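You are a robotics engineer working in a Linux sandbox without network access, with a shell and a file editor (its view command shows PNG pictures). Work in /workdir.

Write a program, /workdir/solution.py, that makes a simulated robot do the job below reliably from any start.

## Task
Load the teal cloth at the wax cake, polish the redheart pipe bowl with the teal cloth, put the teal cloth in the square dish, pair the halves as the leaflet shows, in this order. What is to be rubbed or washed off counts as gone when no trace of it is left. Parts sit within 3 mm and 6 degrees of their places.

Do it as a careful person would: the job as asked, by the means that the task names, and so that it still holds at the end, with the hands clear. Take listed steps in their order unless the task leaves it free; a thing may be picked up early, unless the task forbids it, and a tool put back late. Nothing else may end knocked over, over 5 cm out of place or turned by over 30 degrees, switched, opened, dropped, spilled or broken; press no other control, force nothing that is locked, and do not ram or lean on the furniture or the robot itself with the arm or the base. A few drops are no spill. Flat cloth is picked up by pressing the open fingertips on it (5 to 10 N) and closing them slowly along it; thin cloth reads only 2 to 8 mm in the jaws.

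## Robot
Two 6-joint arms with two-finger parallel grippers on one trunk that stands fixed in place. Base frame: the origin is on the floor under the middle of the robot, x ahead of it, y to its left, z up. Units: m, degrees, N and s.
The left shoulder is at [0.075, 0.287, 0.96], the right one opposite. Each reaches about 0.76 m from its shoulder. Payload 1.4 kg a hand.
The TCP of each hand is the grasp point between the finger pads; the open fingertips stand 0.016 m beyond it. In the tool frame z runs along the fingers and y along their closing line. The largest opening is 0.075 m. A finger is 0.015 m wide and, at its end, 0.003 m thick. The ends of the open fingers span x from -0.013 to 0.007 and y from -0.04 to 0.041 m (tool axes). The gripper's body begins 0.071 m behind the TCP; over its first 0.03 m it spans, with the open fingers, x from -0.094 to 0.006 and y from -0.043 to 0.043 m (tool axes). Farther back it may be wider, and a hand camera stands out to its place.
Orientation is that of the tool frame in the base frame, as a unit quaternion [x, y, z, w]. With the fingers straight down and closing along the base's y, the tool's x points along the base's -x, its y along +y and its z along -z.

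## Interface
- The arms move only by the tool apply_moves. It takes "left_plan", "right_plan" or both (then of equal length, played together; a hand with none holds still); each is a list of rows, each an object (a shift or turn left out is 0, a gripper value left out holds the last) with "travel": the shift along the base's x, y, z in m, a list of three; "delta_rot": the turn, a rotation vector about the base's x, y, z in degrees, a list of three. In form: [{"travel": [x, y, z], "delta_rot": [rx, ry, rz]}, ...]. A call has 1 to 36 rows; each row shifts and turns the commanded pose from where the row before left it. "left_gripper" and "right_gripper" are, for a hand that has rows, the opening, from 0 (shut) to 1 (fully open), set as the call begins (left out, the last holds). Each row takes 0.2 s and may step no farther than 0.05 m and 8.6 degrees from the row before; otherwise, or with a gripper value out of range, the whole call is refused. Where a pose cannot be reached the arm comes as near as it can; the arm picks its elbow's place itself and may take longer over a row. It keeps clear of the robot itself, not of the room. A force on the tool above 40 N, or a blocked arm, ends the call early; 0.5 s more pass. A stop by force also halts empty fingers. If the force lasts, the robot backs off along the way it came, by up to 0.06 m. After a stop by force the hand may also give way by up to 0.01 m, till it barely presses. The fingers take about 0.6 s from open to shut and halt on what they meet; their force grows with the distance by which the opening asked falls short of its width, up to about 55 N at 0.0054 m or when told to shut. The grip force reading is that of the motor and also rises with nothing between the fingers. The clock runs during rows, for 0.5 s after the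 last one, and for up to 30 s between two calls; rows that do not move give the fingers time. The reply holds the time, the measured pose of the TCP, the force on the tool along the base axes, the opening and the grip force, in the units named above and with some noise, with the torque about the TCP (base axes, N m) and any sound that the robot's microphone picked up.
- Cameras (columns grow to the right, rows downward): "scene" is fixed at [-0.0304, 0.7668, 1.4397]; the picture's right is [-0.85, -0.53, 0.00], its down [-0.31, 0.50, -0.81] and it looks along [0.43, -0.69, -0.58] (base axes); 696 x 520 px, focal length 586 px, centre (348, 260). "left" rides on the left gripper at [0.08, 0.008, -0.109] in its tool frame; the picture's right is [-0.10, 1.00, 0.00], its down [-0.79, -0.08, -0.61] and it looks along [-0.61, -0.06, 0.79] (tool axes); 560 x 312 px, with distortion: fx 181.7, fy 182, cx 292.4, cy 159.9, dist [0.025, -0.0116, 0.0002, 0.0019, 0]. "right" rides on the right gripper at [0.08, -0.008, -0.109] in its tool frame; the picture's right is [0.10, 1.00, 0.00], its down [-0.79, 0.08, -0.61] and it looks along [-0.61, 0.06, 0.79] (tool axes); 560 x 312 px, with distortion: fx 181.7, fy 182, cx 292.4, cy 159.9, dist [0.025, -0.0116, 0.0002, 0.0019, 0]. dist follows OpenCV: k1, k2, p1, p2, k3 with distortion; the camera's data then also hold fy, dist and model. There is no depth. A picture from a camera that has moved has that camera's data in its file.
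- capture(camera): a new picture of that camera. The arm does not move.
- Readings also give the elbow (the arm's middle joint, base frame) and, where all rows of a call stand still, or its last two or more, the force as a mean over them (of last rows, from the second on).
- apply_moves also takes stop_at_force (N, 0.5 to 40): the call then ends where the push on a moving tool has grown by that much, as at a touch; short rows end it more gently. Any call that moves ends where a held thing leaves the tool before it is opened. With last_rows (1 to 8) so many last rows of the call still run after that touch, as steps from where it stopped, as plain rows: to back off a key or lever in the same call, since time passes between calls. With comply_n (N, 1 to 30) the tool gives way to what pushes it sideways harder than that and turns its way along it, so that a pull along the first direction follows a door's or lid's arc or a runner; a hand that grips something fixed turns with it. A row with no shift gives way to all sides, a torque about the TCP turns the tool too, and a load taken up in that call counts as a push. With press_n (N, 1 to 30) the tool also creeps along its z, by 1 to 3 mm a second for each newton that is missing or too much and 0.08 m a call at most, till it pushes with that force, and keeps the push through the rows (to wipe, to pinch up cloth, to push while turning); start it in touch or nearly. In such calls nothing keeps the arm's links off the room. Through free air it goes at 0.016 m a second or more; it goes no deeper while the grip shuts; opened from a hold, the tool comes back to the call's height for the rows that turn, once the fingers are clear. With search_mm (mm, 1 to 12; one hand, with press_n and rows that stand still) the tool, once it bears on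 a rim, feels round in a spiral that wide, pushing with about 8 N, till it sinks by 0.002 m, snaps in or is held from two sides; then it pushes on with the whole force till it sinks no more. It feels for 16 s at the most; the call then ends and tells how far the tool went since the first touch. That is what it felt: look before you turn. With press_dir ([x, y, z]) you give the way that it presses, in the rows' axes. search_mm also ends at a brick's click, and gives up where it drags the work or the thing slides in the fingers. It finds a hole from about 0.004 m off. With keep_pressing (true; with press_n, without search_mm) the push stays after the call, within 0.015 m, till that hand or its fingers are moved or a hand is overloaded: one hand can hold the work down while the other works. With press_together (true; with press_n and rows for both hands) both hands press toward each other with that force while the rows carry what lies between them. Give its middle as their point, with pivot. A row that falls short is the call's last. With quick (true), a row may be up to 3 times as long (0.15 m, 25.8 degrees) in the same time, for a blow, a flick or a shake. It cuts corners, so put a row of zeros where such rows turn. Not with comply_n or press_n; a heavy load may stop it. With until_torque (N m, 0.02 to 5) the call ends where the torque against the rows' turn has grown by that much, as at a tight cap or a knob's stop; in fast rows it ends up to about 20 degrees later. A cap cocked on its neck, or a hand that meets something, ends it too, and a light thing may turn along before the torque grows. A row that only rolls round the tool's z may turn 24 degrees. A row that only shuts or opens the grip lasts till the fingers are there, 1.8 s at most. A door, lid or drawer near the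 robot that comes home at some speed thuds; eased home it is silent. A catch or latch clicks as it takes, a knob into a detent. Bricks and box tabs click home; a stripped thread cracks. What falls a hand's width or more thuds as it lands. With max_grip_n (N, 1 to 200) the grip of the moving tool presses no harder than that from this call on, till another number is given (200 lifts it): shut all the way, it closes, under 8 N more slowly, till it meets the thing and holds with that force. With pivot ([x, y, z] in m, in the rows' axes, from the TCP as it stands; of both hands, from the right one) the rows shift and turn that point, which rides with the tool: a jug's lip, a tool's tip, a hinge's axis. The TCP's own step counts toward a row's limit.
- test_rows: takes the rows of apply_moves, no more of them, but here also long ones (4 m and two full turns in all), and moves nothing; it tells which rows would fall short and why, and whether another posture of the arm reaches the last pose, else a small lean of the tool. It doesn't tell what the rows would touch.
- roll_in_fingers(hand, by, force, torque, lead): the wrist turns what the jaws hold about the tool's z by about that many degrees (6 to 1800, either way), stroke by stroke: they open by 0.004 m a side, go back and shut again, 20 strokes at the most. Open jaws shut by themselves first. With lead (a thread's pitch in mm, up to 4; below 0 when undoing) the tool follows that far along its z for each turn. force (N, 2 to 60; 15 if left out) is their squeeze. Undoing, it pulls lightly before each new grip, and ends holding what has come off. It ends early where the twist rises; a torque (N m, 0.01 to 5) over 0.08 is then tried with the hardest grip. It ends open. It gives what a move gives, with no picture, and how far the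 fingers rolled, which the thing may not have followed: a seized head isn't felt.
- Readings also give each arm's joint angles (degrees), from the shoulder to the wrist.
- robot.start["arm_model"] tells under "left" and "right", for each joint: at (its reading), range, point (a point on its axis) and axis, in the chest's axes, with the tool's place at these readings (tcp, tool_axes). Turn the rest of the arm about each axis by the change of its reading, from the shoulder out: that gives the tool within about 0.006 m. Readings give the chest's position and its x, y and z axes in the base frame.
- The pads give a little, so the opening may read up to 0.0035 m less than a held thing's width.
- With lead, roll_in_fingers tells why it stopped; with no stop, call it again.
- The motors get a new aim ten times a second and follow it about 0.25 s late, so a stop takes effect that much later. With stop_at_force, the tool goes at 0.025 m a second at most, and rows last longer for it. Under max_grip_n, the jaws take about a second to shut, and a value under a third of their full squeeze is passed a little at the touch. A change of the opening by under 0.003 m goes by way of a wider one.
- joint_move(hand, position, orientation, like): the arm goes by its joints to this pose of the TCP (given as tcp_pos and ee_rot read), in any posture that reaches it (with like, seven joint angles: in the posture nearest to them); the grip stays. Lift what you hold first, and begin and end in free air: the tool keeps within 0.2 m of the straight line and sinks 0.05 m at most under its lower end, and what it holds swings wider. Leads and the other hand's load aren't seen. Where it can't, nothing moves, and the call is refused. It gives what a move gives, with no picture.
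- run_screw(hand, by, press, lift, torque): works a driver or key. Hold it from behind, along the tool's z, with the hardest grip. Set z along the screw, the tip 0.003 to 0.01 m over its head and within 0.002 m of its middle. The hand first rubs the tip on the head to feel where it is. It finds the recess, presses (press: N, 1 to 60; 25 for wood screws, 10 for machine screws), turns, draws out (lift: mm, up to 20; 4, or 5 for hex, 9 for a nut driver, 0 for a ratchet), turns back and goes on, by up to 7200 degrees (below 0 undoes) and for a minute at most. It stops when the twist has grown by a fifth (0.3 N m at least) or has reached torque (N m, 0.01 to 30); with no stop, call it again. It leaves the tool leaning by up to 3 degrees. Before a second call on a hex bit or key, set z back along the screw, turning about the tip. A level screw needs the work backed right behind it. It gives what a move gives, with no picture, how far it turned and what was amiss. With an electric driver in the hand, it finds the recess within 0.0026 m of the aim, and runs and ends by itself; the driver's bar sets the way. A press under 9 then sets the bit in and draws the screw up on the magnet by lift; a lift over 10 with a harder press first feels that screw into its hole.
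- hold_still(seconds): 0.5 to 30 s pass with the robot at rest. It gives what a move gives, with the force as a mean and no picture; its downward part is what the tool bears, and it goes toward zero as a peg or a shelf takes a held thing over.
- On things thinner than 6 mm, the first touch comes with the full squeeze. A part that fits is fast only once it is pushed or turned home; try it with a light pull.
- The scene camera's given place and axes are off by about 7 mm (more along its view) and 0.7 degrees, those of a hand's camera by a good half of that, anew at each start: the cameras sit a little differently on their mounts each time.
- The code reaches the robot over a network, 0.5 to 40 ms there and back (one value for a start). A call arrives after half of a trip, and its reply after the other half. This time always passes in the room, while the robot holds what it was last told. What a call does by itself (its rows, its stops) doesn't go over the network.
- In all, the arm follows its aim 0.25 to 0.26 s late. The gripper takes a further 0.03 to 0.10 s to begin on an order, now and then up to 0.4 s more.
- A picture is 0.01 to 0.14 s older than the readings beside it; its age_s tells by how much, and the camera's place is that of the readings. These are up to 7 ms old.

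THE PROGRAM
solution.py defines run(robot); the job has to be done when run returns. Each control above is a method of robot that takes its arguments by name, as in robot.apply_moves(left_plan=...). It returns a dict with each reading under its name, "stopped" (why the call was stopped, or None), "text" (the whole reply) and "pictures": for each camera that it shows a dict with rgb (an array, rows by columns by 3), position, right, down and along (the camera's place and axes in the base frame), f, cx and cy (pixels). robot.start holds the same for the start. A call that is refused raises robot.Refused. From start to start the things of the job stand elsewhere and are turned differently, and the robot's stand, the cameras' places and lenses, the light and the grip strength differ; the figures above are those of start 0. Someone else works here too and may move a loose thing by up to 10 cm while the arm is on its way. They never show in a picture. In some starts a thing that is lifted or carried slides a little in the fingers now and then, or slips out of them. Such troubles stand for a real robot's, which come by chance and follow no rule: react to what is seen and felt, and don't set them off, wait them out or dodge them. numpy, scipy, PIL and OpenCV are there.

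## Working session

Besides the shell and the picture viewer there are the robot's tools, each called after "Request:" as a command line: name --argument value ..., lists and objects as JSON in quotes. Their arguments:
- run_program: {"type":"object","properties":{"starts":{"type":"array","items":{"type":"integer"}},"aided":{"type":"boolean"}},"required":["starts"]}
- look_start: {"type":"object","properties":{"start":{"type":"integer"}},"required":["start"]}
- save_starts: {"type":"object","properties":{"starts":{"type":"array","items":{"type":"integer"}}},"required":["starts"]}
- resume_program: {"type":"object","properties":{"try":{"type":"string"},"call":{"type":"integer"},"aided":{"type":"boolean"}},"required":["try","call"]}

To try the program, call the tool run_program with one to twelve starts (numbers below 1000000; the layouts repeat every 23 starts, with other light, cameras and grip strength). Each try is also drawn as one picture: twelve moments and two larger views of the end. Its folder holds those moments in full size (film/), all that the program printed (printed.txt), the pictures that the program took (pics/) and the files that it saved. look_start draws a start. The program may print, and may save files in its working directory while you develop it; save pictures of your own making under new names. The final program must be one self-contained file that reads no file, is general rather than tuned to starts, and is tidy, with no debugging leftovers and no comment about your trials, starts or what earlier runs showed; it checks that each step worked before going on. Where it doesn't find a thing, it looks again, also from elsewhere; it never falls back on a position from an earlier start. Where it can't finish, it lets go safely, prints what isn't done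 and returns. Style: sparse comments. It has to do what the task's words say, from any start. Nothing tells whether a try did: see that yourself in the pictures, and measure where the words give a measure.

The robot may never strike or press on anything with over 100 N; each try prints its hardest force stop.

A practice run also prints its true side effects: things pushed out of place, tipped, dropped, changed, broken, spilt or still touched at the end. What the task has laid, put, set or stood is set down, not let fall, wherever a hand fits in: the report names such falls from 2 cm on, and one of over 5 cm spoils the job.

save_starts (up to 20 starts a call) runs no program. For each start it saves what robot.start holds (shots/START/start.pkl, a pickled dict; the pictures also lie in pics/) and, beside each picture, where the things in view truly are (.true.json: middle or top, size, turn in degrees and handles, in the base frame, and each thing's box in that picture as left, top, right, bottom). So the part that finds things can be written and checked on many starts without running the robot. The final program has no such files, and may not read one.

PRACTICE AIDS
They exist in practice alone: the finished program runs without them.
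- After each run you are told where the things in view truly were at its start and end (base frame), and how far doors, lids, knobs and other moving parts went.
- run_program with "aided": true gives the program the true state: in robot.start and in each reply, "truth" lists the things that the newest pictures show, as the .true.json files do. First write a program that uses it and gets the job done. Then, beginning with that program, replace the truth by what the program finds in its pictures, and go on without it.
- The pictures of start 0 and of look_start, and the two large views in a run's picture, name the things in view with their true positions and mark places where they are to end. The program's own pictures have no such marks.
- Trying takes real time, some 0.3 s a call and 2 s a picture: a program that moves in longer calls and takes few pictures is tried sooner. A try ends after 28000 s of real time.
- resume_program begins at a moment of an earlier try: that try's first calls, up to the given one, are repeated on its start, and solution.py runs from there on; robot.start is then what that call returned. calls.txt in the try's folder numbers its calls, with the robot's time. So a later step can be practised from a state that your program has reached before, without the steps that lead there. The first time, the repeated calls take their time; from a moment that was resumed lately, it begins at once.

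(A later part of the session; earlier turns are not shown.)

Request:
run_program --starts '[46,26,27,51,31,32,56,36,66,104,85,88]'

```text
start 46: the program ran to its end; ended at 756 s after 481 calls; force stops 0; side effects: none; picture: runs/037_start46/film.png
truly, at the start (base frame, m): teal cloth middle [0.455, 0.002, 0.742], its own corners [[0.408, 0.049, 0.742], [0.417, -0.05, 0.742], [0.501, -0.044, 0.742], [0.492, 0.055, 0.742]], 100% lying open; wax cake middle [0.429, -0.115, 0.755], turned 23.0 degrees; redheart pipe bowl middle [0.343, -0.306, 0.757], turned -136.0 degrees; square dish top [0.27, -0.134, 0.744], turned -99.0 degrees; boxwood pipe bowl middle [0.445, 0.311, 0.757], turned -57.0 degrees; boxwood pipe stem middle [0.55, -0.263, 0.745], turned -21.0 degrees; purpleheart pipe bowl middle [0.504, 0.418, 0.757], turned 29.0 degrees; purpleheart pipe stem middle [0.598, -0.115, 0.745], turned -29.0 degrees; holly pipe bowl middle [0.591, 0.424, 0.757], turned 133.0 degrees; holly pipe stem middle [0.523, -0.109, 0.745], turned 5.0 degrees; ebony pipe bowl middle [0.407, 0.244, 0.757], turned 2.0 degrees; ebony pipe stem middle [0.632, -0.183, 0.745], turned 20.0 degrees; redheart pipe stem middle [0.519, -0.185, 0.745], turned 17.0 degrees; square dish middle [0.27, -0.134, 0.748], turned -99.0 degrees
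truly, at the end (base frame, m): teal cloth middle [0.27, -0.135, 0.753], its own corners [[0.226, -0.109, 0.757], [0.231, -0.176, 0.746], [0.313, -0.17, 0.757], [0.301, -0.086, 0.751]], 81% lying open; wax cake middle [0.429, -0.115, 0.755], turned 23.0 degrees; redheart pipe bowl middle [0.585, -0.015, 0.767], turned 0.0 degrees; square dish top [0.27, -0.134, 0.744], turned -99.0 degrees; boxwood pipe bowl middle [0.585, 0.234, 0.767], turned -1.0 degrees; boxwood pipe stem middle [0.585, 0.234, 0.784], turned 0.0 degrees; purpleheart pipe bowl middle [0.585, 0.172, 0.767], turned 0.0 degrees; purpleheart pipe stem middle [0.586, 0.173, 0.783], turned 0.0 degrees; holly pipe bowl middle [0.585, 0.11, 0.767], turned 1.0 degrees; holly pipe stem middle [0.586, 0.109, 0.783], turned 0.0 degrees; ebony pipe bowl middle [0.585, 0.048, 0.767], turned 0.0 degrees; ebony pipe stem middle [0.585, 0.047, 0.784], turned 1.0 degrees; redheart pipe stem middle [0.585, -0.015, 0.783], turned 0.0 degrees; small drill bush middle [0.425, 0.489, 0.758], turned -90.0 degrees; small drill bush middle [0.425, 0.531, 0.758], turned -90.0 degrees; small drill bush middle [0.465, 0.489, 0.758], turned -90.0 degrees
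Setback: the redheart bowl has moved.
Done.

start 26: the program ran to its end; ended at 830 s after 504 calls; force stops 0; side effects: none; picture: runs/037_start26/film.png
truly, at the start (base frame, m): teal cloth middle [0.455, 0.002, 0.742], its own corners [[0.408, 0.049, 0.742], [0.417, -0.05, 0.742], [0.501, -0.044, 0.742], [0.492, 0.055, 0.742]], 100% lying open; wax cake middle [0.36, -0.096, 0.755], turned -39.0 degrees; redheart pipe bowl middle [0.565, -0.293, 0.757], turned 61.0 degrees; square dish top [0.242, -0.234, 0.744], turned -108.0 degrees; boxwood pipe bowl middle [0.476, 0.182, 0.757], turned 43.0 degrees; boxwood pipe stem middle [0.421, -0.231, 0.745], turned 8.0 degrees; purpleheart pipe bowl middle [0.33, 0.284, 0.757], turned 176.0 degrees; purpleheart pipe stem middle [0.58, -0.125, 0.745], turned -4.0 degrees; holly pipe bowl middle [0.507, 0.393, 0.757], turned -114.0 degrees; holly pipe stem middle [0.445, -0.141, 0.745], turned 0.0 degrees; ebony pipe bowl middle [0.431, 0.267, 0.757], turned 46.0 degrees; ebony pipe stem middle [0.681, -0.127, 0.745], turned 26.0 degrees; redheart pipe stem middle [0.565, -0.212, 0.745], turned -21.0 degrees; small drill bush middle [0.425, 0.489, 0.758], turned -90.0 degrees; small drill bush middle [0.425, 0.531, 0.758], turned -90.0 degrees; small drill bush middle [0.465, 0.489, 0.758], turned -90.0 degrees
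truly, at the end (base frame, m): teal cloth middle [0.241, -0.24, 0.75], its own corners [[0.185, -0.271, 0.746], [0.269, -0.293, 0.747], [0.297, -0.213, 0.751], [0.211, -0.191, 0.747]], 92% lying open; wax cake middle [0.36, -0.095, 0.755], turned -39.0 degrees; redheart pipe bowl middle [0.585, -0.015, 0.767], turned 0.0 degrees; square dish top [0.242, -0.234, 0.744], turned -108.0 degrees; boxwood pipe bowl middle [0.585, 0.234, 0.767], turned 0.0 degrees; boxwood pipe stem middle [0.586, 0.234, 0.783], turned 0.0 degrees; purpleheart pipe bowl middle [0.585, 0.172, 0.767], turned 0.0 degrees; purpleheart pipe stem middle [0.586, 0.173, 0.783], turned 0.0 degrees; holly pipe bowl middle [0.585, 0.11, 0.767], turned 0.0 degrees; holly pipe stem middle [0.586, 0.111, 0.783], turned 0.0 degrees; ebony pipe bowl middle [0.585, 0.047, 0.767], turned 0.0 degrees; ebony pipe stem middle [0.586, 0.048, 0.783], turned 0.0 degrees; redheart pipe stem middle [0.585, -0.015, 0.783], turned 0.0 degrees; square dish middle [0.242, -0.234, 0.748], turned -108.0 degrees; small drill bush middle [0.425, 0.489, 0.758], turned -90.0 degrees; small drill bush middle [0.425, 0.531, 0.758], turned -90.0 degrees
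Done.

start 27: the program ran to its end; ended at 1083 s after 603 calls; force stops 0; side effects: none; picture: runs/037_start27/film.png
truly, at the start (base frame, m): teal cloth middle [0.455, -0.048, 0.742], its own corners [[0.408, -0.001, 0.742], [0.417, -0.1, 0.742], [0.501, -0.094, 0.742], [0.492, 0.005, 0.742]], 100% lying open; wax cake middle [0.371, -0.106, 0.755], turned 14.0 degrees; redheart pipe bowl middle [0.523, -0.348, 0.757], turned -25.0 degrees; square dish top [0.255, -0.246, 0.744], turned -116.0 degrees; boxwood pipe bowl middle [0.481, 0.207, 0.757], turned -63.0 degrees; boxwood pipe stem middle [0.372, -0.263, 0.745], turned -8.0 degrees; purpleheart pipe bowl middle [0.387, 0.242, 0.757], turned 116.0 degrees; purpleheart pipe stem middle [0.591, -0.184, 0.745], turned -14.0 degrees; holly pipe bowl middle [0.552, 0.375, 0.757], turned -75.0 degrees; holly pipe stem middle [0.472, -0.133, 0.745], turned 28.0 degrees; ebony pipe bowl middle [0.389, 0.155, 0.757], turned 73.0 degrees; ebony pipe stem middle [0.609, -0.259, 0.745], turned -19.0 degrees; redheart pipe stem middle [0.466, -0.24, 0.745], turned 25.0 degrees; small drill bush middle [0.425, 0.439, 0.758], turned -90.0 degrees; small drill bush middle [0.425, 0.481, 0.758], turned -90.0 degrees; small drill bush middle [0.465, 0.439, 0.758], turned -90.0 degrees
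truly, at the end (base frame, m): teal cloth middle [0.253, -0.245, 0.753], its own corners [[0.216, -0.224, 0.748], [0.2, -0.261, 0.746], [0.275, -0.3, 0.748], [0.298, -0.237, 0.746]], 72% lying open; wax cake middle [0.371, -0.106, 0.755], turned 14.0 degrees; redheart pipe bowl middle [0.585, -0.064, 0.767], turned 0.0 degrees; square dish top [0.255, -0.246, 0.744], turned -116.0 degrees; boxwood pipe bowl middle [0.585, 0.183, 0.767], turned 0.0 degrees; boxwood pipe stem middle [0.585, 0.184, 0.783], turned -1.0 degrees; purpleheart pipe bowl middle [0.585, 0.122, 0.767], turned 0.0 degrees; purpleheart pipe stem middle [0.585, 0.122, 0.783], turned -1.0 degrees; holly pipe bowl middle [0.552, 0.375, 0.757], turned -75.0 degrees; holly pipe stem middle [0.472, -0.133, 0.745], turned 28.0 degrees; ebony pipe bowl middle [0.585, -0.002, 0.767], turned -1.0 degrees; ebony pipe stem middle [0.585, -0.002, 0.784], turned 0.0 degrees; redheart pipe stem middle [0.585, -0.065, 0.783], turned 0.0 degrees; square dish middle [0.255, -0.246, 0.748], turned -116.0 degrees; small drill bush middle [0.425, 0.439, 0.758], turned -90.0 degrees; small drill bush middle [0.425, 0.481, 0.758], turned -90.0 degrees
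Setback: the holly bowl is not where it was.
Setback: the holly bowl is not where it was.
Setback: the holly bowl is not where it was.
Setback: the holly bowl is not where it was.
Setback: the holly bowl is not where it was.
Setback: the holly bowl is not where it was.
Setback: the holly bowl is not where it was.
Setback: these are not in their places: holly bowl, holly stem.
Not done: pairing the halves (these are not in their places: holly bowl, holly stem)

start 51: the program ran to its end; ended at 909 s after 569 calls; force stops 0; side effects: none; picture: runs/037_start51/film.png
truly, at the start (base frame, m): teal cloth middle [0.455, -0.098, 0.742], its own corners [[0.408, -0.051, 0.742], [0.417, -0.15, 0.742], [0.501, -0.144, 0.742], [0.492, -0.045, 0.742]], 100% lying open; wax cake middle [0.282, -0.156, 0.755], turned 162.0 degrees; redheart pipe bowl middle [0.544, -0.351, 0.757], turned 111.0 degrees; square dish top [0.257, -0.294, 0.744], turned -76.0 degrees; boxwood pipe bowl middle [0.452, 0.14, 0.757], turned -42.0 degrees; boxwood pipe stem middle [0.408, -0.331, 0.745], turned 28.0 degrees; purpleheart pipe bowl middle [0.294, 0.263, 0.757], turned -7.0 degrees; purpleheart pipe stem middle [0.655, -0.194, 0.745], turned -36.0 degrees; holly pipe bowl middle [0.535, 0.289, 0.757], turned -135.0 degrees; holly pipe stem middle [0.46, -0.185, 0.745], turned 25.0 degrees; ebony pipe bowl middle [0.379, 0.141, 0.757], turned -63.0 degrees; ebony pipe stem middle [0.662, -0.308, 0.745], turned 15.0 degrees; redheart pipe stem middle [0.483, -0.257, 0.745], turned 23.0 degrees; square dish middle [0.257, -0.294, 0.748], turned -76.0 degrees; small drill bush middle [0.425, 0.389, 0.758], turned -90.0 degrees
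truly, at the end (base frame, m): teal cloth middle [0.25, -0.268, 0.752], its own corners [[0.216, -0.305, 0.753], [0.222, -0.303, 0.764], [0.299, -0.268, 0.757], [0.293, -0.274, 0.755]], 51% lying open; wax cake middle [0.282, -0.156, 0.755], turned 162.0 degrees; redheart pipe bowl middle [0.585, -0.114, 0.767], turned 0.0 degrees; square dish top [0.257, -0.294, 0.744], turned -76.0 degrees; boxwood pipe bowl middle [0.585, 0.133, 0.767], turned 0.0 degrees; boxwood pipe stem middle [0.585, 0.134, 0.784], turned -1.0 degrees; purpleheart pipe bowl middle [0.585, 0.071, 0.767], turned 0.0 degrees; purpleheart pipe stem middle [0.586, 0.07, 0.783], turned 0.0 degrees; holly pipe bowl middle [0.585, 0.01, 0.767], turned 0.0 degrees; holly pipe stem middle [0.585, 0.011, 0.783], turned 0.0 degrees; ebony pipe bowl middle [0.585, -0.052, 0.767], turned 1.0 degrees; ebony pipe stem middle [0.585, -0.053, 0.783], turned 0.0 degrees; redheart pipe stem middle [0.585, -0.114, 0.783], turned 0.0 degrees; square dish middle [0.257, -0.294, 0.748], turned -76.0 degrees; small drill bush middle [0.425, 0.389, 0.758], turned -90.0 degrees; small drill bush middle [0.425, 0.431, 0.758], turned -90.0 degrees
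Done.

start 31: the program ran to its end; ended at 952 s after 584 calls; force stops 0; side effects: none; picture: runs/037_start31/film.png
truly, at the start (base frame, m): teal cloth middle [0.455, -0.098, 0.742], its own corners [[0.408, -0.051, 0.742], [0.417, -0.15, 0.742], [0.501, -0.144, 0.742], [0.492, -0.045, 0.742]], 100% lying open; wax cake middle [0.34, -0.102, 0.755], turned -19.0 degrees; redheart pipe bowl middle [0.402, -0.364, 0.757], turned 175.0 degrees; square dish top [0.27, -0.346, 0.744], turned -128.0 degrees; boxwood pipe bowl middle [0.474, 0.185, 0.757], turned -124.0 degrees; boxwood pipe stem middle [0.384, -0.197, 0.745], turned -7.0 degrees; purpleheart pipe bowl middle [0.4, 0.204, 0.757], turned 161.0 degrees; purpleheart pipe stem middle [0.578, -0.216, 0.745], turned -6.0 degrees; holly pipe bowl middle [0.605, 0.286, 0.757], turned 84.0 degrees; holly pipe stem middle [0.464, -0.212, 0.745], turned 39.0 degrees; ebony pipe bowl middle [0.393, 0.087, 0.757], turned 17.0 degrees; ebony pipe stem middle [0.689, -0.307, 0.745], turned 10.0 degrees; redheart pipe stem middle [0.451, -0.288, 0.745], turned 5.0 degrees; small drill bush middle [0.425, 0.389, 0.758], turned -90.0 degrees; small drill bush middle [0.425, 0.431, 0.758], turned -90.0 degrees; small drill bush middle [0.465, 0.389, 0.758], turned -90.0 degrees
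truly, at the end (base frame, m): teal cloth middle [0.27, -0.344, 0.75], its own corners [[0.267, -0.28, 0.751], [0.209, -0.354, 0.746], [0.274, -0.407, 0.747], [0.329, -0.335, 0.754]], 96% lying open; wax cake middle [0.34, -0.102, 0.755], turned -19.0 degrees; redheart pipe bowl middle [0.585, -0.114, 0.767], turned 0.0 degrees; square dish top [0.27, -0.346, 0.744], turned -128.0 degrees; boxwood pipe bowl middle [0.585, 0.133, 0.767], turned 0.0 degrees; boxwood pipe stem middle [0.586, 0.134, 0.783], turned 0.0 degrees; purpleheart pipe bowl middle [0.585, 0.072, 0.767], turned 0.0 degrees; purpleheart pipe stem middle [0.586, 0.072, 0.783], turned 0.0 degrees; holly pipe bowl middle [0.585, 0.01, 0.767], turned 1.0 degrees; holly pipe stem middle [0.585, 0.009, 0.783], turned 0.0 degrees; ebony pipe bowl middle [0.585, -0.052, 0.767], turned 1.0 degrees; ebony pipe stem middle [0.585, -0.052, 0.784], turned 1.0 degrees; redheart pipe stem middle [0.585, -0.115, 0.784], turned 1.0 degrees; square dish middle [0.27, -0.346, 0.748], turned -128.0 degrees; small drill bush middle [0.425, 0.389, 0.758], turned -90.0 degrees; small drill bush middle [0.425, 0.431, 0.758], turned -90.0 degrees
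Setback: the redheart bowl is not where it was.
Done.

start 32: the program ran to its end; ended at 925 s after 537 calls; force stops 0; side effects: none; picture: runs/037_start32/film.png
truly, at the start (base frame, m): teal cloth middle [0.455, -0.098, 0.742], its own corners [[0.408, -0.051, 0.742], [0.417, -0.15, 0.742], [0.501, -0.144, 0.742], [0.492, -0.045, 0.742]], 100% lying open; wax cake middle [0.342, -0.136, 0.755], turned -85.0 degrees; redheart pipe bowl middle [0.576, -0.353, 0.757], turned 48.0 degrees; square dish top [0.251, -0.319, 0.744], turned 98.0 degrees; boxwood pipe bowl middle [0.525, 0.236, 0.757], turned -11.0 degrees; boxwood pipe stem middle [0.427, -0.253, 0.745], turned 11.0 degrees; purpleheart pipe bowl middle [0.334, 0.202, 0.757], turned -172.0 degrees; purpleheart pipe stem middle [0.604, -0.197, 0.745], turned 18.0 degrees; holly pipe bowl middle [0.701, 0.33, 0.757], turned -48.0 degrees; holly pipe stem middle [0.53, -0.188, 0.745], turned 19.0 degrees; ebony pipe bowl middle [0.493, 0.058, 0.757], turned -43.0 degrees; ebony pipe stem middle [0.681, -0.255, 0.745], turned -7.0 degrees; redheart pipe stem middle [0.515, -0.291, 0.745], turned 6.0 degrees; square dish middle [0.251, -0.319, 0.748], turned 98.0 degrees; small drill bush middle [0.425, 0.389, 0.758], turned -90.0 degrees; small drill bush middle [0.465, 0.389, 0.758], turned -90.0 degrees
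truly, at the end (base frame, m): teal cloth middle [0.252, -0.324, 0.753], its own corners [[0.291, -0.289, 0.746], [0.206, -0.323, 0.751], [0.217, -0.376, 0.746], [0.308, -0.344, 0.761]], 82% lying open; wax cake middle [0.342, -0.136, 0.755], turned -85.0 degrees; redheart pipe bowl middle [0.585, -0.114, 0.767], turned 0.0 degrees; square dish top [0.251, -0.319, 0.744], turned 98.0 degrees; boxwood pipe bowl middle [0.585, 0.133, 0.767], turned 0.0 degrees; boxwood pipe stem middle [0.586, 0.133, 0.784], turned 0.0 degrees; purpleheart pipe bowl middle [0.585, 0.072, 0.767], turned -1.0 degrees; purpleheart pipe stem middle [0.584, 0.073, 0.784], turned 0.0 degrees; holly pipe bowl middle [0.585, 0.009, 0.767], turned 0.0 degrees; holly pipe stem middle [0.585, 0.01, 0.784], turned 0.0 degrees; ebony pipe bowl middle [0.585, -0.053, 0.767], turned 0.0 degrees; ebony pipe stem middle [0.585, -0.052, 0.783], turned 1.0 degrees; redheart pipe stem middle [0.585, -0.113, 0.783], turned 0.0 degrees; square dish middle [0.251, -0.319, 0.748], turned 98.0 degrees; small drill bush middle [0.425, 0.389, 0.758], turned -90.0 degrees; small drill bush middle [0.425, 0.431, 0.758], turned -90.0 degrees
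Done.

start 56: the program ran to its end; ended at 932 s after 564 calls; force stops 0; side effects: none; picture: runs/037_start56/film.png
truly, at the start (base frame, m): teal cloth middle [0.455, -0.098, 0.742], its own corners [[0.408, -0.051, 0.742], [0.417, -0.15, 0.742], [0.501, -0.144, 0.742], [0.492, -0.045, 0.742]], 100% lying open; wax cake middle [0.325, -0.091, 0.755], turned -18.0 degrees; redheart pipe bowl middle [0.293, -0.444, 0.757], turned 136.0 degrees; square dish top [0.282, -0.328, 0.744], turned -99.0 degrees; boxwood pipe bowl middle [0.474, 0.133, 0.757], turned 129.0 degrees; boxwood pipe stem middle [0.419, -0.233, 0.745], turned 40.0 degrees; purpleheart pipe bowl middle [0.42, 0.216, 0.757], turned 36.0 degrees; purpleheart pipe stem middle [0.595, -0.204, 0.745], turned -17.0 degrees; holly pipe bowl middle [0.587, 0.254, 0.757], turned 42.0 degrees; holly pipe stem middle [0.507, -0.201, 0.745], turned -7.0 degrees; ebony pipe bowl middle [0.382, 0.055, 0.757], turned -146.0 degrees; ebony pipe stem middle [0.682, -0.305, 0.745], turned 4.0 degrees; redheart pipe stem middle [0.612, -0.296, 0.745], turned 21.0 degrees; small drill bush middle [0.425, 0.389, 0.758], turned -90.0 degrees; small drill bush middle [0.425, 0.431, 0.758], turned -90.0 degrees; small drill bush middle [0.465, 0.389, 0.758], turned -90.0 degrees
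truly, at the end (base frame, m): teal cloth middle [0.282, -0.337, 0.756], its own corners [[0.236, -0.331, 0.751], [0.237, -0.353, 0.752], [0.317, -0.373, 0.748], [0.312, -0.364, 0.746]], 47% lying open; wax cake middle [0.325, -0.091, 0.755], turned -18.0 degrees; redheart pipe bowl middle [0.585, -0.114, 0.767], turned 0.0 degrees; square dish top [0.282, -0.328, 0.744], turned -99.0 degrees; boxwood pipe bowl middle [0.585, 0.134, 0.767], turned 0.0 degrees; boxwood pipe stem middle [0.585, 0.134, 0.783], turned 0.0 degrees; purpleheart pipe bowl middle [0.585, 0.072, 0.767], turned 0.0 degrees; purpleheart pipe stem middle [0.584, 0.073, 0.784], turned 0.0 degrees; holly pipe bowl middle [0.585, 0.01, 0.767], turned 1.0 degrees; holly pipe stem middle [0.585, 0.012, 0.783], turned 0.0 degrees; ebony pipe bowl middle [0.585, -0.052, 0.767], turned 0.0 degrees; ebony pipe stem middle [0.585, -0.053, 0.783], turned 0.0 degrees; redheart pipe stem middle [0.586, -0.113, 0.783], turned 0.0 degrees; square dish middle [0.282, -0.328, 0.748], turned -99.0 degrees; small drill bush middle [0.425, 0.389, 0.758], turned -90.0 degrees; small drill bush middle [0.425, 0.431, 0.758], turned -90.0 degrees
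Done.

start 36: the program ran to its end; ended at 752 s after 467 calls; force stops 0; side effects: none; picture: runs/037_start36/film.png
truly, at the start (base frame, m): teal cloth middle [0.455, -0.048, 0.742], its own corners [[0.408, -0.001, 0.742], [0.417, -0.1, 0.742], [0.501, -0.094, 0.742], [0.492, 0.005, 0.742]], 100% lying open; wax cake middle [0.354, -0.043, 0.755], turned 26.0 degrees; redheart pipe bowl middle [0.491, -0.326, 0.757], turned 156.0 degrees; square dish top [0.244, -0.274, 0.744], turned -99.0 degrees; boxwood pipe bowl middle [0.494, 0.119, 0.757], turned -110.0 degrees; boxwood pipe stem middle [0.316, -0.164, 0.745], turned 7.0 degrees; purpleheart pipe bowl middle [0.402, 0.238, 0.757], turned 139.0 degrees; purpleheart pipe stem middle [0.626, -0.179, 0.745], turned -20.0 degrees; holly pipe bowl middle [0.536, 0.324, 0.757], turned -25.0 degrees; holly pipe stem middle [0.501, -0.127, 0.745], turned -23.0 degrees; ebony pipe bowl middle [0.388, 0.103, 0.757], turned -71.0 degrees; ebony pipe stem middle [0.616, -0.254, 0.745], turned -12.0 degrees; redheart pipe stem middle [0.489, -0.23, 0.745], turned -35.0 degrees; square dish middle [0.244, -0.274, 0.748], turned -99.0 degrees; small drill bush middle [0.425, 0.439, 0.758], turned -90.0 degrees; small drill bush middle [0.465, 0.439, 0.758], turned -90.0 degrees
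truly, at the end (base frame, m): teal cloth middle [0.244, -0.272, 0.75], its own corners [[0.207, -0.22, 0.753], [0.195, -0.308, 0.747], [0.277, -0.326, 0.75], [0.29, -0.233, 0.756]], 94% lying open; wax cake middle [0.354, -0.043, 0.755], turned 26.0 degrees; redheart pipe bowl middle [0.585, -0.064, 0.767], turned 1.0 degrees; square dish top [0.244, -0.274, 0.744], turned -99.0 degrees; boxwood pipe bowl middle [0.585, 0.183, 0.767], turned 0.0 degrees; boxwood pipe stem middle [0.586, 0.183, 0.783], turned 0.0 degrees; purpleheart pipe bowl middle [0.585, 0.122, 0.767], turned 0.0 degrees; purpleheart pipe stem middle [0.586, 0.122, 0.784], turned 0.0 degrees; holly pipe bowl middle [0.585, 0.059, 0.767], turned 0.0 degrees; holly pipe stem middle [0.585, 0.061, 0.784], turned -1.0 degrees; ebony pipe bowl middle [0.585, -0.003, 0.767], turned 0.0 degrees; ebony pipe stem middle [0.585, -0.002, 0.784], turned 0.0 degrees; redheart pipe stem middle [0.585, -0.064, 0.783], turned 0.0 degrees; square dish middle [0.244, -0.274, 0.748], turned -99.0 degrees; small drill bush middle [0.425, 0.439, 0.758], turned -90.0 degrees; small drill bush middle [0.425, 0.481, 0.758], turned -90.0 degrees
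Done.

start 66: the program ran to its end; ended at 1037 s after 653 calls; force stops 0; side effects: none; picture: runs/037_start66/film.png
truly, at the start (base frame, m): teal cloth middle [0.505, -0.148, 0.742], its own corners [[0.458, -0.101, 0.742], [0.467, -0.2, 0.742], [0.551, -0.195, 0.742], [0.542, -0.095, 0.742]], 100% lying open; wax cake middle [0.316, -0.15, 0.755], turned -127.0 degrees; redheart pipe bowl middle [0.573, -0.44, 0.757], turned 59.0 degrees; square dish top [0.345, -0.36, 0.744], turned -93.0 degrees; boxwood pipe bowl middle [0.536, 0.059, 0.757], turned -59.0 degrees; boxwood pipe stem middle [0.448, -0.27, 0.745], turned 2.0 degrees; purpleheart pipe bowl middle [0.384, 0.194, 0.757], turned 128.0 degrees; purpleheart pipe stem middle [0.651, -0.25, 0.745], turned -1.0 degrees; holly pipe bowl middle [0.555, 0.192, 0.757], turned -18.0 degrees; holly pipe stem middle [0.537, -0.236, 0.745], turned -26.0 degrees; ebony pipe bowl middle [0.328, 0.068, 0.757], turned 5.0 degrees; ebony pipe stem middle [0.724, -0.26, 0.745], turned 5.0 degrees; redheart pipe stem middle [0.477, -0.342, 0.745], turned -9.0 degrees; square dish middle [0.345, -0.36, 0.748], turned -93.0 degrees; small drill bush middle [0.475, 0.339, 0.758], turned -90.0 degrees; small drill bush middle [0.515, 0.339, 0.758], turned -90.0 degrees
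truly, at the end (base frame, m): teal cloth middle [0.348, -0.361, 0.757], its own corners [[0.302, -0.364, 0.746], [0.311, -0.392, 0.745], [0.39, -0.382, 0.754], [0.385, -0.37, 0.745]], 44% lying open; wax cake middle [0.316, -0.15, 0.755], turned -127.0 degrees; redheart pipe bowl middle [0.635, -0.164, 0.767], turned 0.0 degrees; square dish top [0.345, -0.36, 0.744], turned -93.0 degrees; boxwood pipe bowl middle [0.635, 0.083, 0.767], turned 0.0 degrees; boxwood pipe stem middle [0.635, 0.084, 0.784], turned 0.0 degrees; purpleheart pipe bowl middle [0.635, 0.022, 0.767], turned 0.0 degrees; purpleheart pipe stem middle [0.634, 0.022, 0.784], turned -3.0 degrees; holly pipe bowl middle [0.635, -0.041, 0.767], turned 0.0 degrees; holly pipe stem middle [0.635, -0.039, 0.784], turned 0.0 degrees; ebony pipe bowl middle [0.635, -0.102, 0.767], turned 0.0 degrees; ebony pipe stem middle [0.635, -0.102, 0.783], turned 0.0 degrees; redheart pipe stem middle [0.635, -0.163, 0.783], turned 0.0 degrees; square dish middle [0.345, -0.36, 0.748], turned -93.0 degrees; small drill bush middle [0.475, 0.381, 0.758], turned -90.0 degrees; small drill bush middle [0.475, 0.339, 0.758], turned -90.0 degrees
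Setback: the redheart bowl has moved.
Setback: the purpleheart bowl is not in its place.
Setback: the purpleheart stem does not go into its place.
Done.

start 104: the program ran to its end; ended at 2054 s after 1188 calls; force stops 1, the hardest at 40 N; side effects: none; picture: runs/037_start104/film.png
truly, at the start (base frame, m): teal cloth middle [0.505, 0.052, 0.742], its own corners [[0.458, 0.099, 0.742], [0.467, 0.0, 0.742], [0.551, 0.005, 0.742], [0.542, 0.105, 0.742]], 100% lying open; wax cake middle [0.42, -0.044, 0.755], turned 75.0 degrees; redheart pipe bowl middle [0.464, -0.251, 0.757], turned 37.0 degrees; square dish top [0.3, -0.188, 0.744], turned 104.0 degrees; boxwood pipe bowl middle [0.421, 0.173, 0.757], turned 136.0 degrees; boxwood pipe stem middle [0.427, -0.163, 0.745], turned 19.0 degrees; purpleheart pipe bowl middle [0.412, 0.502, 0.757], turned -149.0 degrees; purpleheart pipe stem middle [0.737, 0.016, 0.745], turned -2.0 degrees; holly pipe bowl middle [0.496, 0.341, 0.757], turned 173.0 degrees; holly pipe stem middle [0.559, -0.05, 0.745], turned 11.0 degrees; ebony pipe bowl middle [0.426, 0.316, 0.757], turned -175.0 degrees; ebony pipe stem middle [0.651, -0.163, 0.745], turned 3.0 degrees; redheart pipe stem middle [0.689, -0.088, 0.745], turned 1.0 degrees; square dish middle [0.3, -0.188, 0.748], turned 104.0 degrees; small drill bush middle [0.475, 0.539, 0.758], turned -90.0 degrees; small drill bush middle [0.515, 0.539, 0.758], turned -90.0 degrees
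truly, at the end (base frame, m): teal cloth middle [0.297, -0.189, 0.75], its own corners [[0.243, -0.152, 0.752], [0.27, -0.242, 0.746], [0.352, -0.221, 0.747], [0.312, -0.182, 0.747]], 87% lying open; wax cake middle [0.42, -0.044, 0.755], turned 75.0 degrees; redheart pipe bowl middle [0.635, 0.036, 0.767], turned 0.0 degrees; square dish top [0.3, -0.188, 0.744], turned 104.0 degrees; boxwood pipe bowl middle [0.635, 0.284, 0.767], turned 0.0 degrees; boxwood pipe stem middle [0.636, 0.284, 0.783], turned 0.0 degrees; purpleheart pipe bowl middle [0.635, 0.222, 0.767], turned 0.0 degrees; purpleheart pipe stem middle [0.768, -0.011, 0.745], turned -41.0 degrees; holly pipe bowl middle [0.635, 0.159, 0.767], turned 0.0 degrees; holly pipe stem middle [0.636, 0.159, 0.783], turned 0.0 degrees; ebony pipe bowl middle [0.635, 0.097, 0.767], turned 0.0 degrees; ebony pipe stem middle [0.635, 0.099, 0.783], turned 0.0 degrees; redheart pipe stem middle [0.635, 0.037, 0.783], turned 0.0 degrees; square dish middle [0.3, -0.188, 0.748], turned 104.0 degrees; small drill bush middle [0.475, 0.539, 0.758], turned -90.0 degrees; small drill bush middle [0.475, 0.581, 0.758], turned -90.0 degrees
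Setback: the redheart bowl does not go into its place.
Setback: the left arm was stopped: stopped in row 8 (left hand): the force on the tool passed its limit at 40 N (the readings are from after the stop); the commanded pose is now the measured one.
Setback: the right arm was stopped: stopped in row 9 (right hand): the held thing left the tool; the commanded pose is now the measured one.
Setback: the purpleheart stem did not get to its place.
Setback: the purpleheart stem did not get to its place.
Setback: a part is out of reach.
Setback: a part is out of reach.
Setback: a part is out of reach.
Setback: the purpleheart stem did not get to its place.
Setback: a part is out of reach.
Setback: these are not in their places: purpleheart stem.
Not done: pairing the halves (these are not in their places: purpleheart stem)

start 85: the program ran to its end; ended at 893 s after 567 calls; force stops 0; side effects: none; picture: runs/037_start85/film.png
truly, at the start (base frame, m): teal cloth middle [0.455, -0.098, 0.742], its own corners [[0.408, -0.051, 0.742], [0.417, -0.15, 0.742], [0.501, -0.144, 0.742], [0.492, -0.045, 0.742]], 100% lying open; wax cake middle [0.349, -0.078, 0.755], turned 91.0 degrees; redheart pipe bowl middle [0.414, -0.429, 0.757], turned 177.0 degrees; square dish top [0.253, -0.329, 0.744], turned -114.0 degrees; boxwood pipe bowl middle [0.502, 0.207, 0.757], turned 117.0 degrees; boxwood pipe stem middle [0.41, -0.223, 0.745], turned 30.0 degrees; purpleheart pipe bowl middle [0.375, 0.329, 0.757], turned 142.0 degrees; purpleheart pipe stem middle [0.586, -0.255, 0.745], turned -1.0 degrees; holly pipe bowl middle [0.527, 0.312, 0.757], turned 44.0 degrees; holly pipe stem middle [0.513, -0.219, 0.745], turned 9.0 degrees; ebony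 pipe bowl middle [0.337, 0.049, 0.757], turned 41.0 degrees; ebony pipe stem middle [0.701, -0.279, 0.745], turned -24.0 degrees; redheart pipe stem middle [0.611, -0.319, 0.745], turned 9.0 degrees; small drill bush middle [0.425, 0.389, 0.758], turned -90.0 degrees; small drill bush middle [0.425, 0.431, 0.758], turned -90.0 degrees; square dish middle [0.253, -0.329, 0.748], turned -114.0 degrees
truly, at the end (base frame, m): teal cloth middle [0.25, -0.33, 0.751], its own corners [[0.201, -0.34, 0.745], [0.276, -0.385, 0.748], [0.308, -0.307, 0.747], [0.23, -0.276, 0.747]], 89% lying open; wax cake middle [0.349, -0.078, 0.755], turned 91.0 degrees; redheart pipe bowl middle [0.585, -0.114, 0.767], turned 1.0 degrees; square dish top [0.253, -0.329, 0.744], turned -114.0 degrees; boxwood pipe bowl middle [0.585, 0.133, 0.767], turned 0.0 degrees; boxwood pipe stem middle [0.586, 0.134, 0.783], turned 0.0 degrees; purpleheart pipe bowl middle [0.585, 0.072, 0.767], turned -1.0 degrees; purpleheart pipe stem middle [0.584, 0.07, 0.784], turned 0.0 degrees; holly pipe bowl middle [0.585, 0.01, 0.767], turned 0.0 degrees; holly pipe stem middle [0.586, 0.01, 0.783], turned 0.0 degrees; ebony pipe bowl middle [0.585, -0.052, 0.767], turned 1.0 degrees; ebony pipe stem middle [0.585, -0.052, 0.783], turned 0.0 degrees; redheart pipe stem middle [0.585, -0.115, 0.783], turned 0.0 degrees; square dish middle [0.253, -0.329, 0.748], turned -114.0 degrees; small drill bush middle [0.425, 0.389, 0.758], turned -90.0 degrees; small drill bush middle [0.425, 0.431, 0.758], turned -90.0 degrees
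Setback: the redheart bowl has moved.
Done.

start 88: the program ran to its end; ended at 879 s after 551 calls; force stops 0; side effects: none; picture: runs/037_start88/film.png
truly, at the start (base frame, m): teal cloth middle [0.455, 0.002, 0.742], its own corners [[0.408, 0.049, 0.742], [0.417, -0.05, 0.742], [0.501, -0.044, 0.742], [0.492, 0.055, 0.742]], 100% lying open; wax cake middle [0.359, -0.013, 0.755], turned 35.0 degrees; redheart pipe bowl middle [0.558, -0.264, 0.757], turned 169.0 degrees; square dish top [0.236, -0.232, 0.744], turned -99.0 degrees; boxwood pipe bowl middle [0.544, 0.305, 0.757], turned -72.0 degrees; boxwood pipe stem middle [0.408, -0.131, 0.745], turned -6.0 degrees; purpleheart pipe bowl middle [0.433, 0.326, 0.757], turned 163.0 degrees; purpleheart pipe stem middle [0.604, -0.076, 0.745], turned -5.0 degrees; holly pipe bowl middle [0.77, 0.352, 0.757], turned 179.0 degrees; holly pipe stem middle [0.527, -0.075, 0.745], turned -7.0 degrees; ebony pipe bowl middle [0.437, 0.228, 0.757], turned 164.0 degrees; ebony pipe stem middle [0.598, -0.186, 0.745], turned 10.0 degrees; redheart pipe stem middle [0.512, -0.135, 0.745], turned -10.0 degrees; square dish middle [0.236, -0.232, 0.748], turned -99.0 degrees; small drill bush middle [0.425, 0.489, 0.758], turned -90.0 degrees; small drill bush middle [0.465, 0.489, 0.758], turned -90.0 degrees
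truly, at the end (base frame, m): teal cloth middle [0.234, -0.232, 0.754], its own corners [[0.191, -0.226, 0.75], [0.192, -0.267, 0.746], [0.274, -0.272, 0.755], [0.27, -0.211, 0.746]], 71% lying open; wax cake middle [0.359, -0.013, 0.755], turned 35.0 degrees; redheart pipe bowl middle [0.585, -0.014, 0.767], turned -1.0 degrees; square dish top [0.236, -0.232, 0.744], turned -99.0 degrees; boxwood pipe bowl middle [0.585, 0.233, 0.767], turned 0.0 degrees; boxwood pipe stem middle [0.586, 0.233, 0.784], turned 0.0 degrees; purpleheart pipe bowl middle [0.585, 0.171, 0.767], turned 0.0 degrees; purpleheart pipe stem middle [0.586, 0.171, 0.783], turned 0.0 degrees; holly pipe bowl middle [0.585, 0.11, 0.767], turned 1.0 degrees; holly pipe stem middle [0.585, 0.11, 0.783], turned 0.0 degrees; ebony pipe bowl middle [0.585, 0.048, 0.767], turned 0.0 degrees; ebony pipe stem middle [0.585, 0.048, 0.784], turned 0.0 degrees; redheart pipe stem middle [0.585, -0.015, 0.783], turned 0.0 degrees; square dish middle [0.236, -0.232, 0.748], turned -99.0 degrees; small drill bush middle [0.425, 0.489, 0.758], turned -90.0 degrees; small drill bush middle [0.465, 0.489, 0.758], turned -90.0 degrees
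Done.
```

```bash
cd /workdir; cat near.py mont.py; python near.py 037_start27 0.552 0.375 0.2
```

```text
"""near.py RUN x y [r] : lists pictures whose fingertips are near a point (clean runs)"""
import sys,json,glob,os,numpy as np
def pics(run):
    out=[]
    for f in sorted(glob.glob(f'/workdir/runs/{run}/pics/*.json'),key=lambda f:int(os.path.basename(f).split('_')[0])):
        d=json.load(open(f))
        if 'scene' in f: continue
        R=np.column_stack([d['right'],d['down'],d['along']]); s=1 if 'left' in f else -1
        M=np.column_stack([(-.1*s,1,0),(-.79,-.08*s,-.61),(-.61,-.06*s,.79)])
        Rt=R@M.T; p=np.array(d['position'])-Rt@(.08,.008*s,-.109)
        out.append((os.path.basename(f)[:-5],p,Rt,d))
    return out
if __name__=='__main__':
    x,y=map(float,sys.argv[2:4]); r=float(sys.argv[4]) if len(sys.argv)>4 else .04
    for n,p,R,d in pics(sys.argv[1]):
        if np.hypot(p[0]-x,p[1]-y)<r: print(n,np.round(p*1e3).astype(int).tolist(),round(np.degrees(np.arccos(-R[2,2]))),end=' | ')
"""mont.py RUN "names" cols scale crop(l,t,r,b): plain montage -> v/a.jpg"""
import sys,glob,cv2,numpy as np
run,names,cols,scale=sys.argv[1],sys.argv[2].split(),int(sys.argv[3]),float(sys.argv[4]); crop=eval(sys.argv[5]) if len(sys.argv)>5 else None
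ims=[]
for n in names:
    f=glob.glob(f'/workdir/runs/{run}/pics/{int(n):03d}_*.png')[0]; im=cv2.imread(f)
    if crop: im=im[crop[1]:crop[3],crop[0]:crop[2]]
    im=cv2.resize(im,None,fx=scale,fy=scale,interpolation=cv2.INTER_CUBIC); cv2.putText(im,n,(4,18),0,.6,(0,0,255),2); ims.append(im)
ims+=[ims[0]*0]*(-len(ims)%cols)
cv2.imwrite('/workdir/v/a.jpg',np.vstack([np.hstack(ims[i:i+cols]) for i in range(0,len(ims),cols)]))
011_left [564, 215, 877] 34 | 013_left [432, 391, 889] 15 | 286_left [468, 235, 826] 46 | 288_left [474, 216, 797] 46 | 290_left [474, 215, 770] 46 | 292_left [474, 215, 768] 46 | 296_left [562, 182, 810] 38 | 298_left [568, 188, 790] 38 | 300_left [565, 187, 781] 37 | 302_left [575, 185, 777] 45 | 305_left [575, 187, 807] 45 | 308_left [577, 186, 831] 17 | 311_left [541, 401, 824] 35 | 425_left [564, 188, 822] 22 | 427_left [567, 190, 804] 22 | 429_left [570, 190, 804] 22 | 431_left [570, 189, 803] 22 | 433_left [571, 189, 805] 23 | 436_left [569, 188, 802] 22 | 439_left [576, 186, 801] 22 | 442_left [576, 186, 830] 22 | 594_left [542, 402, 824] 39 | 596_left [555, 364, 820] 10 | 599_left [559, 373, 823] 11 | 602_left [550, 376, 820] 10 | 605_left [560, 382, 821] 11 | 607_left [542, 405, 820] 29 | 609_left [546, 387, 790] 29 | 613_left [558, 373, 820] 11 | 616_left [542, 404, 818] 40 | 619_left [559, 372, 820] 11 | 622_left [552, 372, 815] 10 | 625_left [555, 375, 815] 10 | 629_left [561, 381, 817] 10 | 632_left [542, 402, 820] 40 | 635_left [558, 370, 817] 10 | 638_left [545, 405, 823] 40 | 640_left [551, 381, 800] 40 | 645_left [560, 371, 819] 11 | 648_left [553, 371, 814] 10 | 651_left [557, 377, 816] 10 | 654_left [555, 380, 815] 9 | 657_left [543, 414, 820] 47 | 
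```

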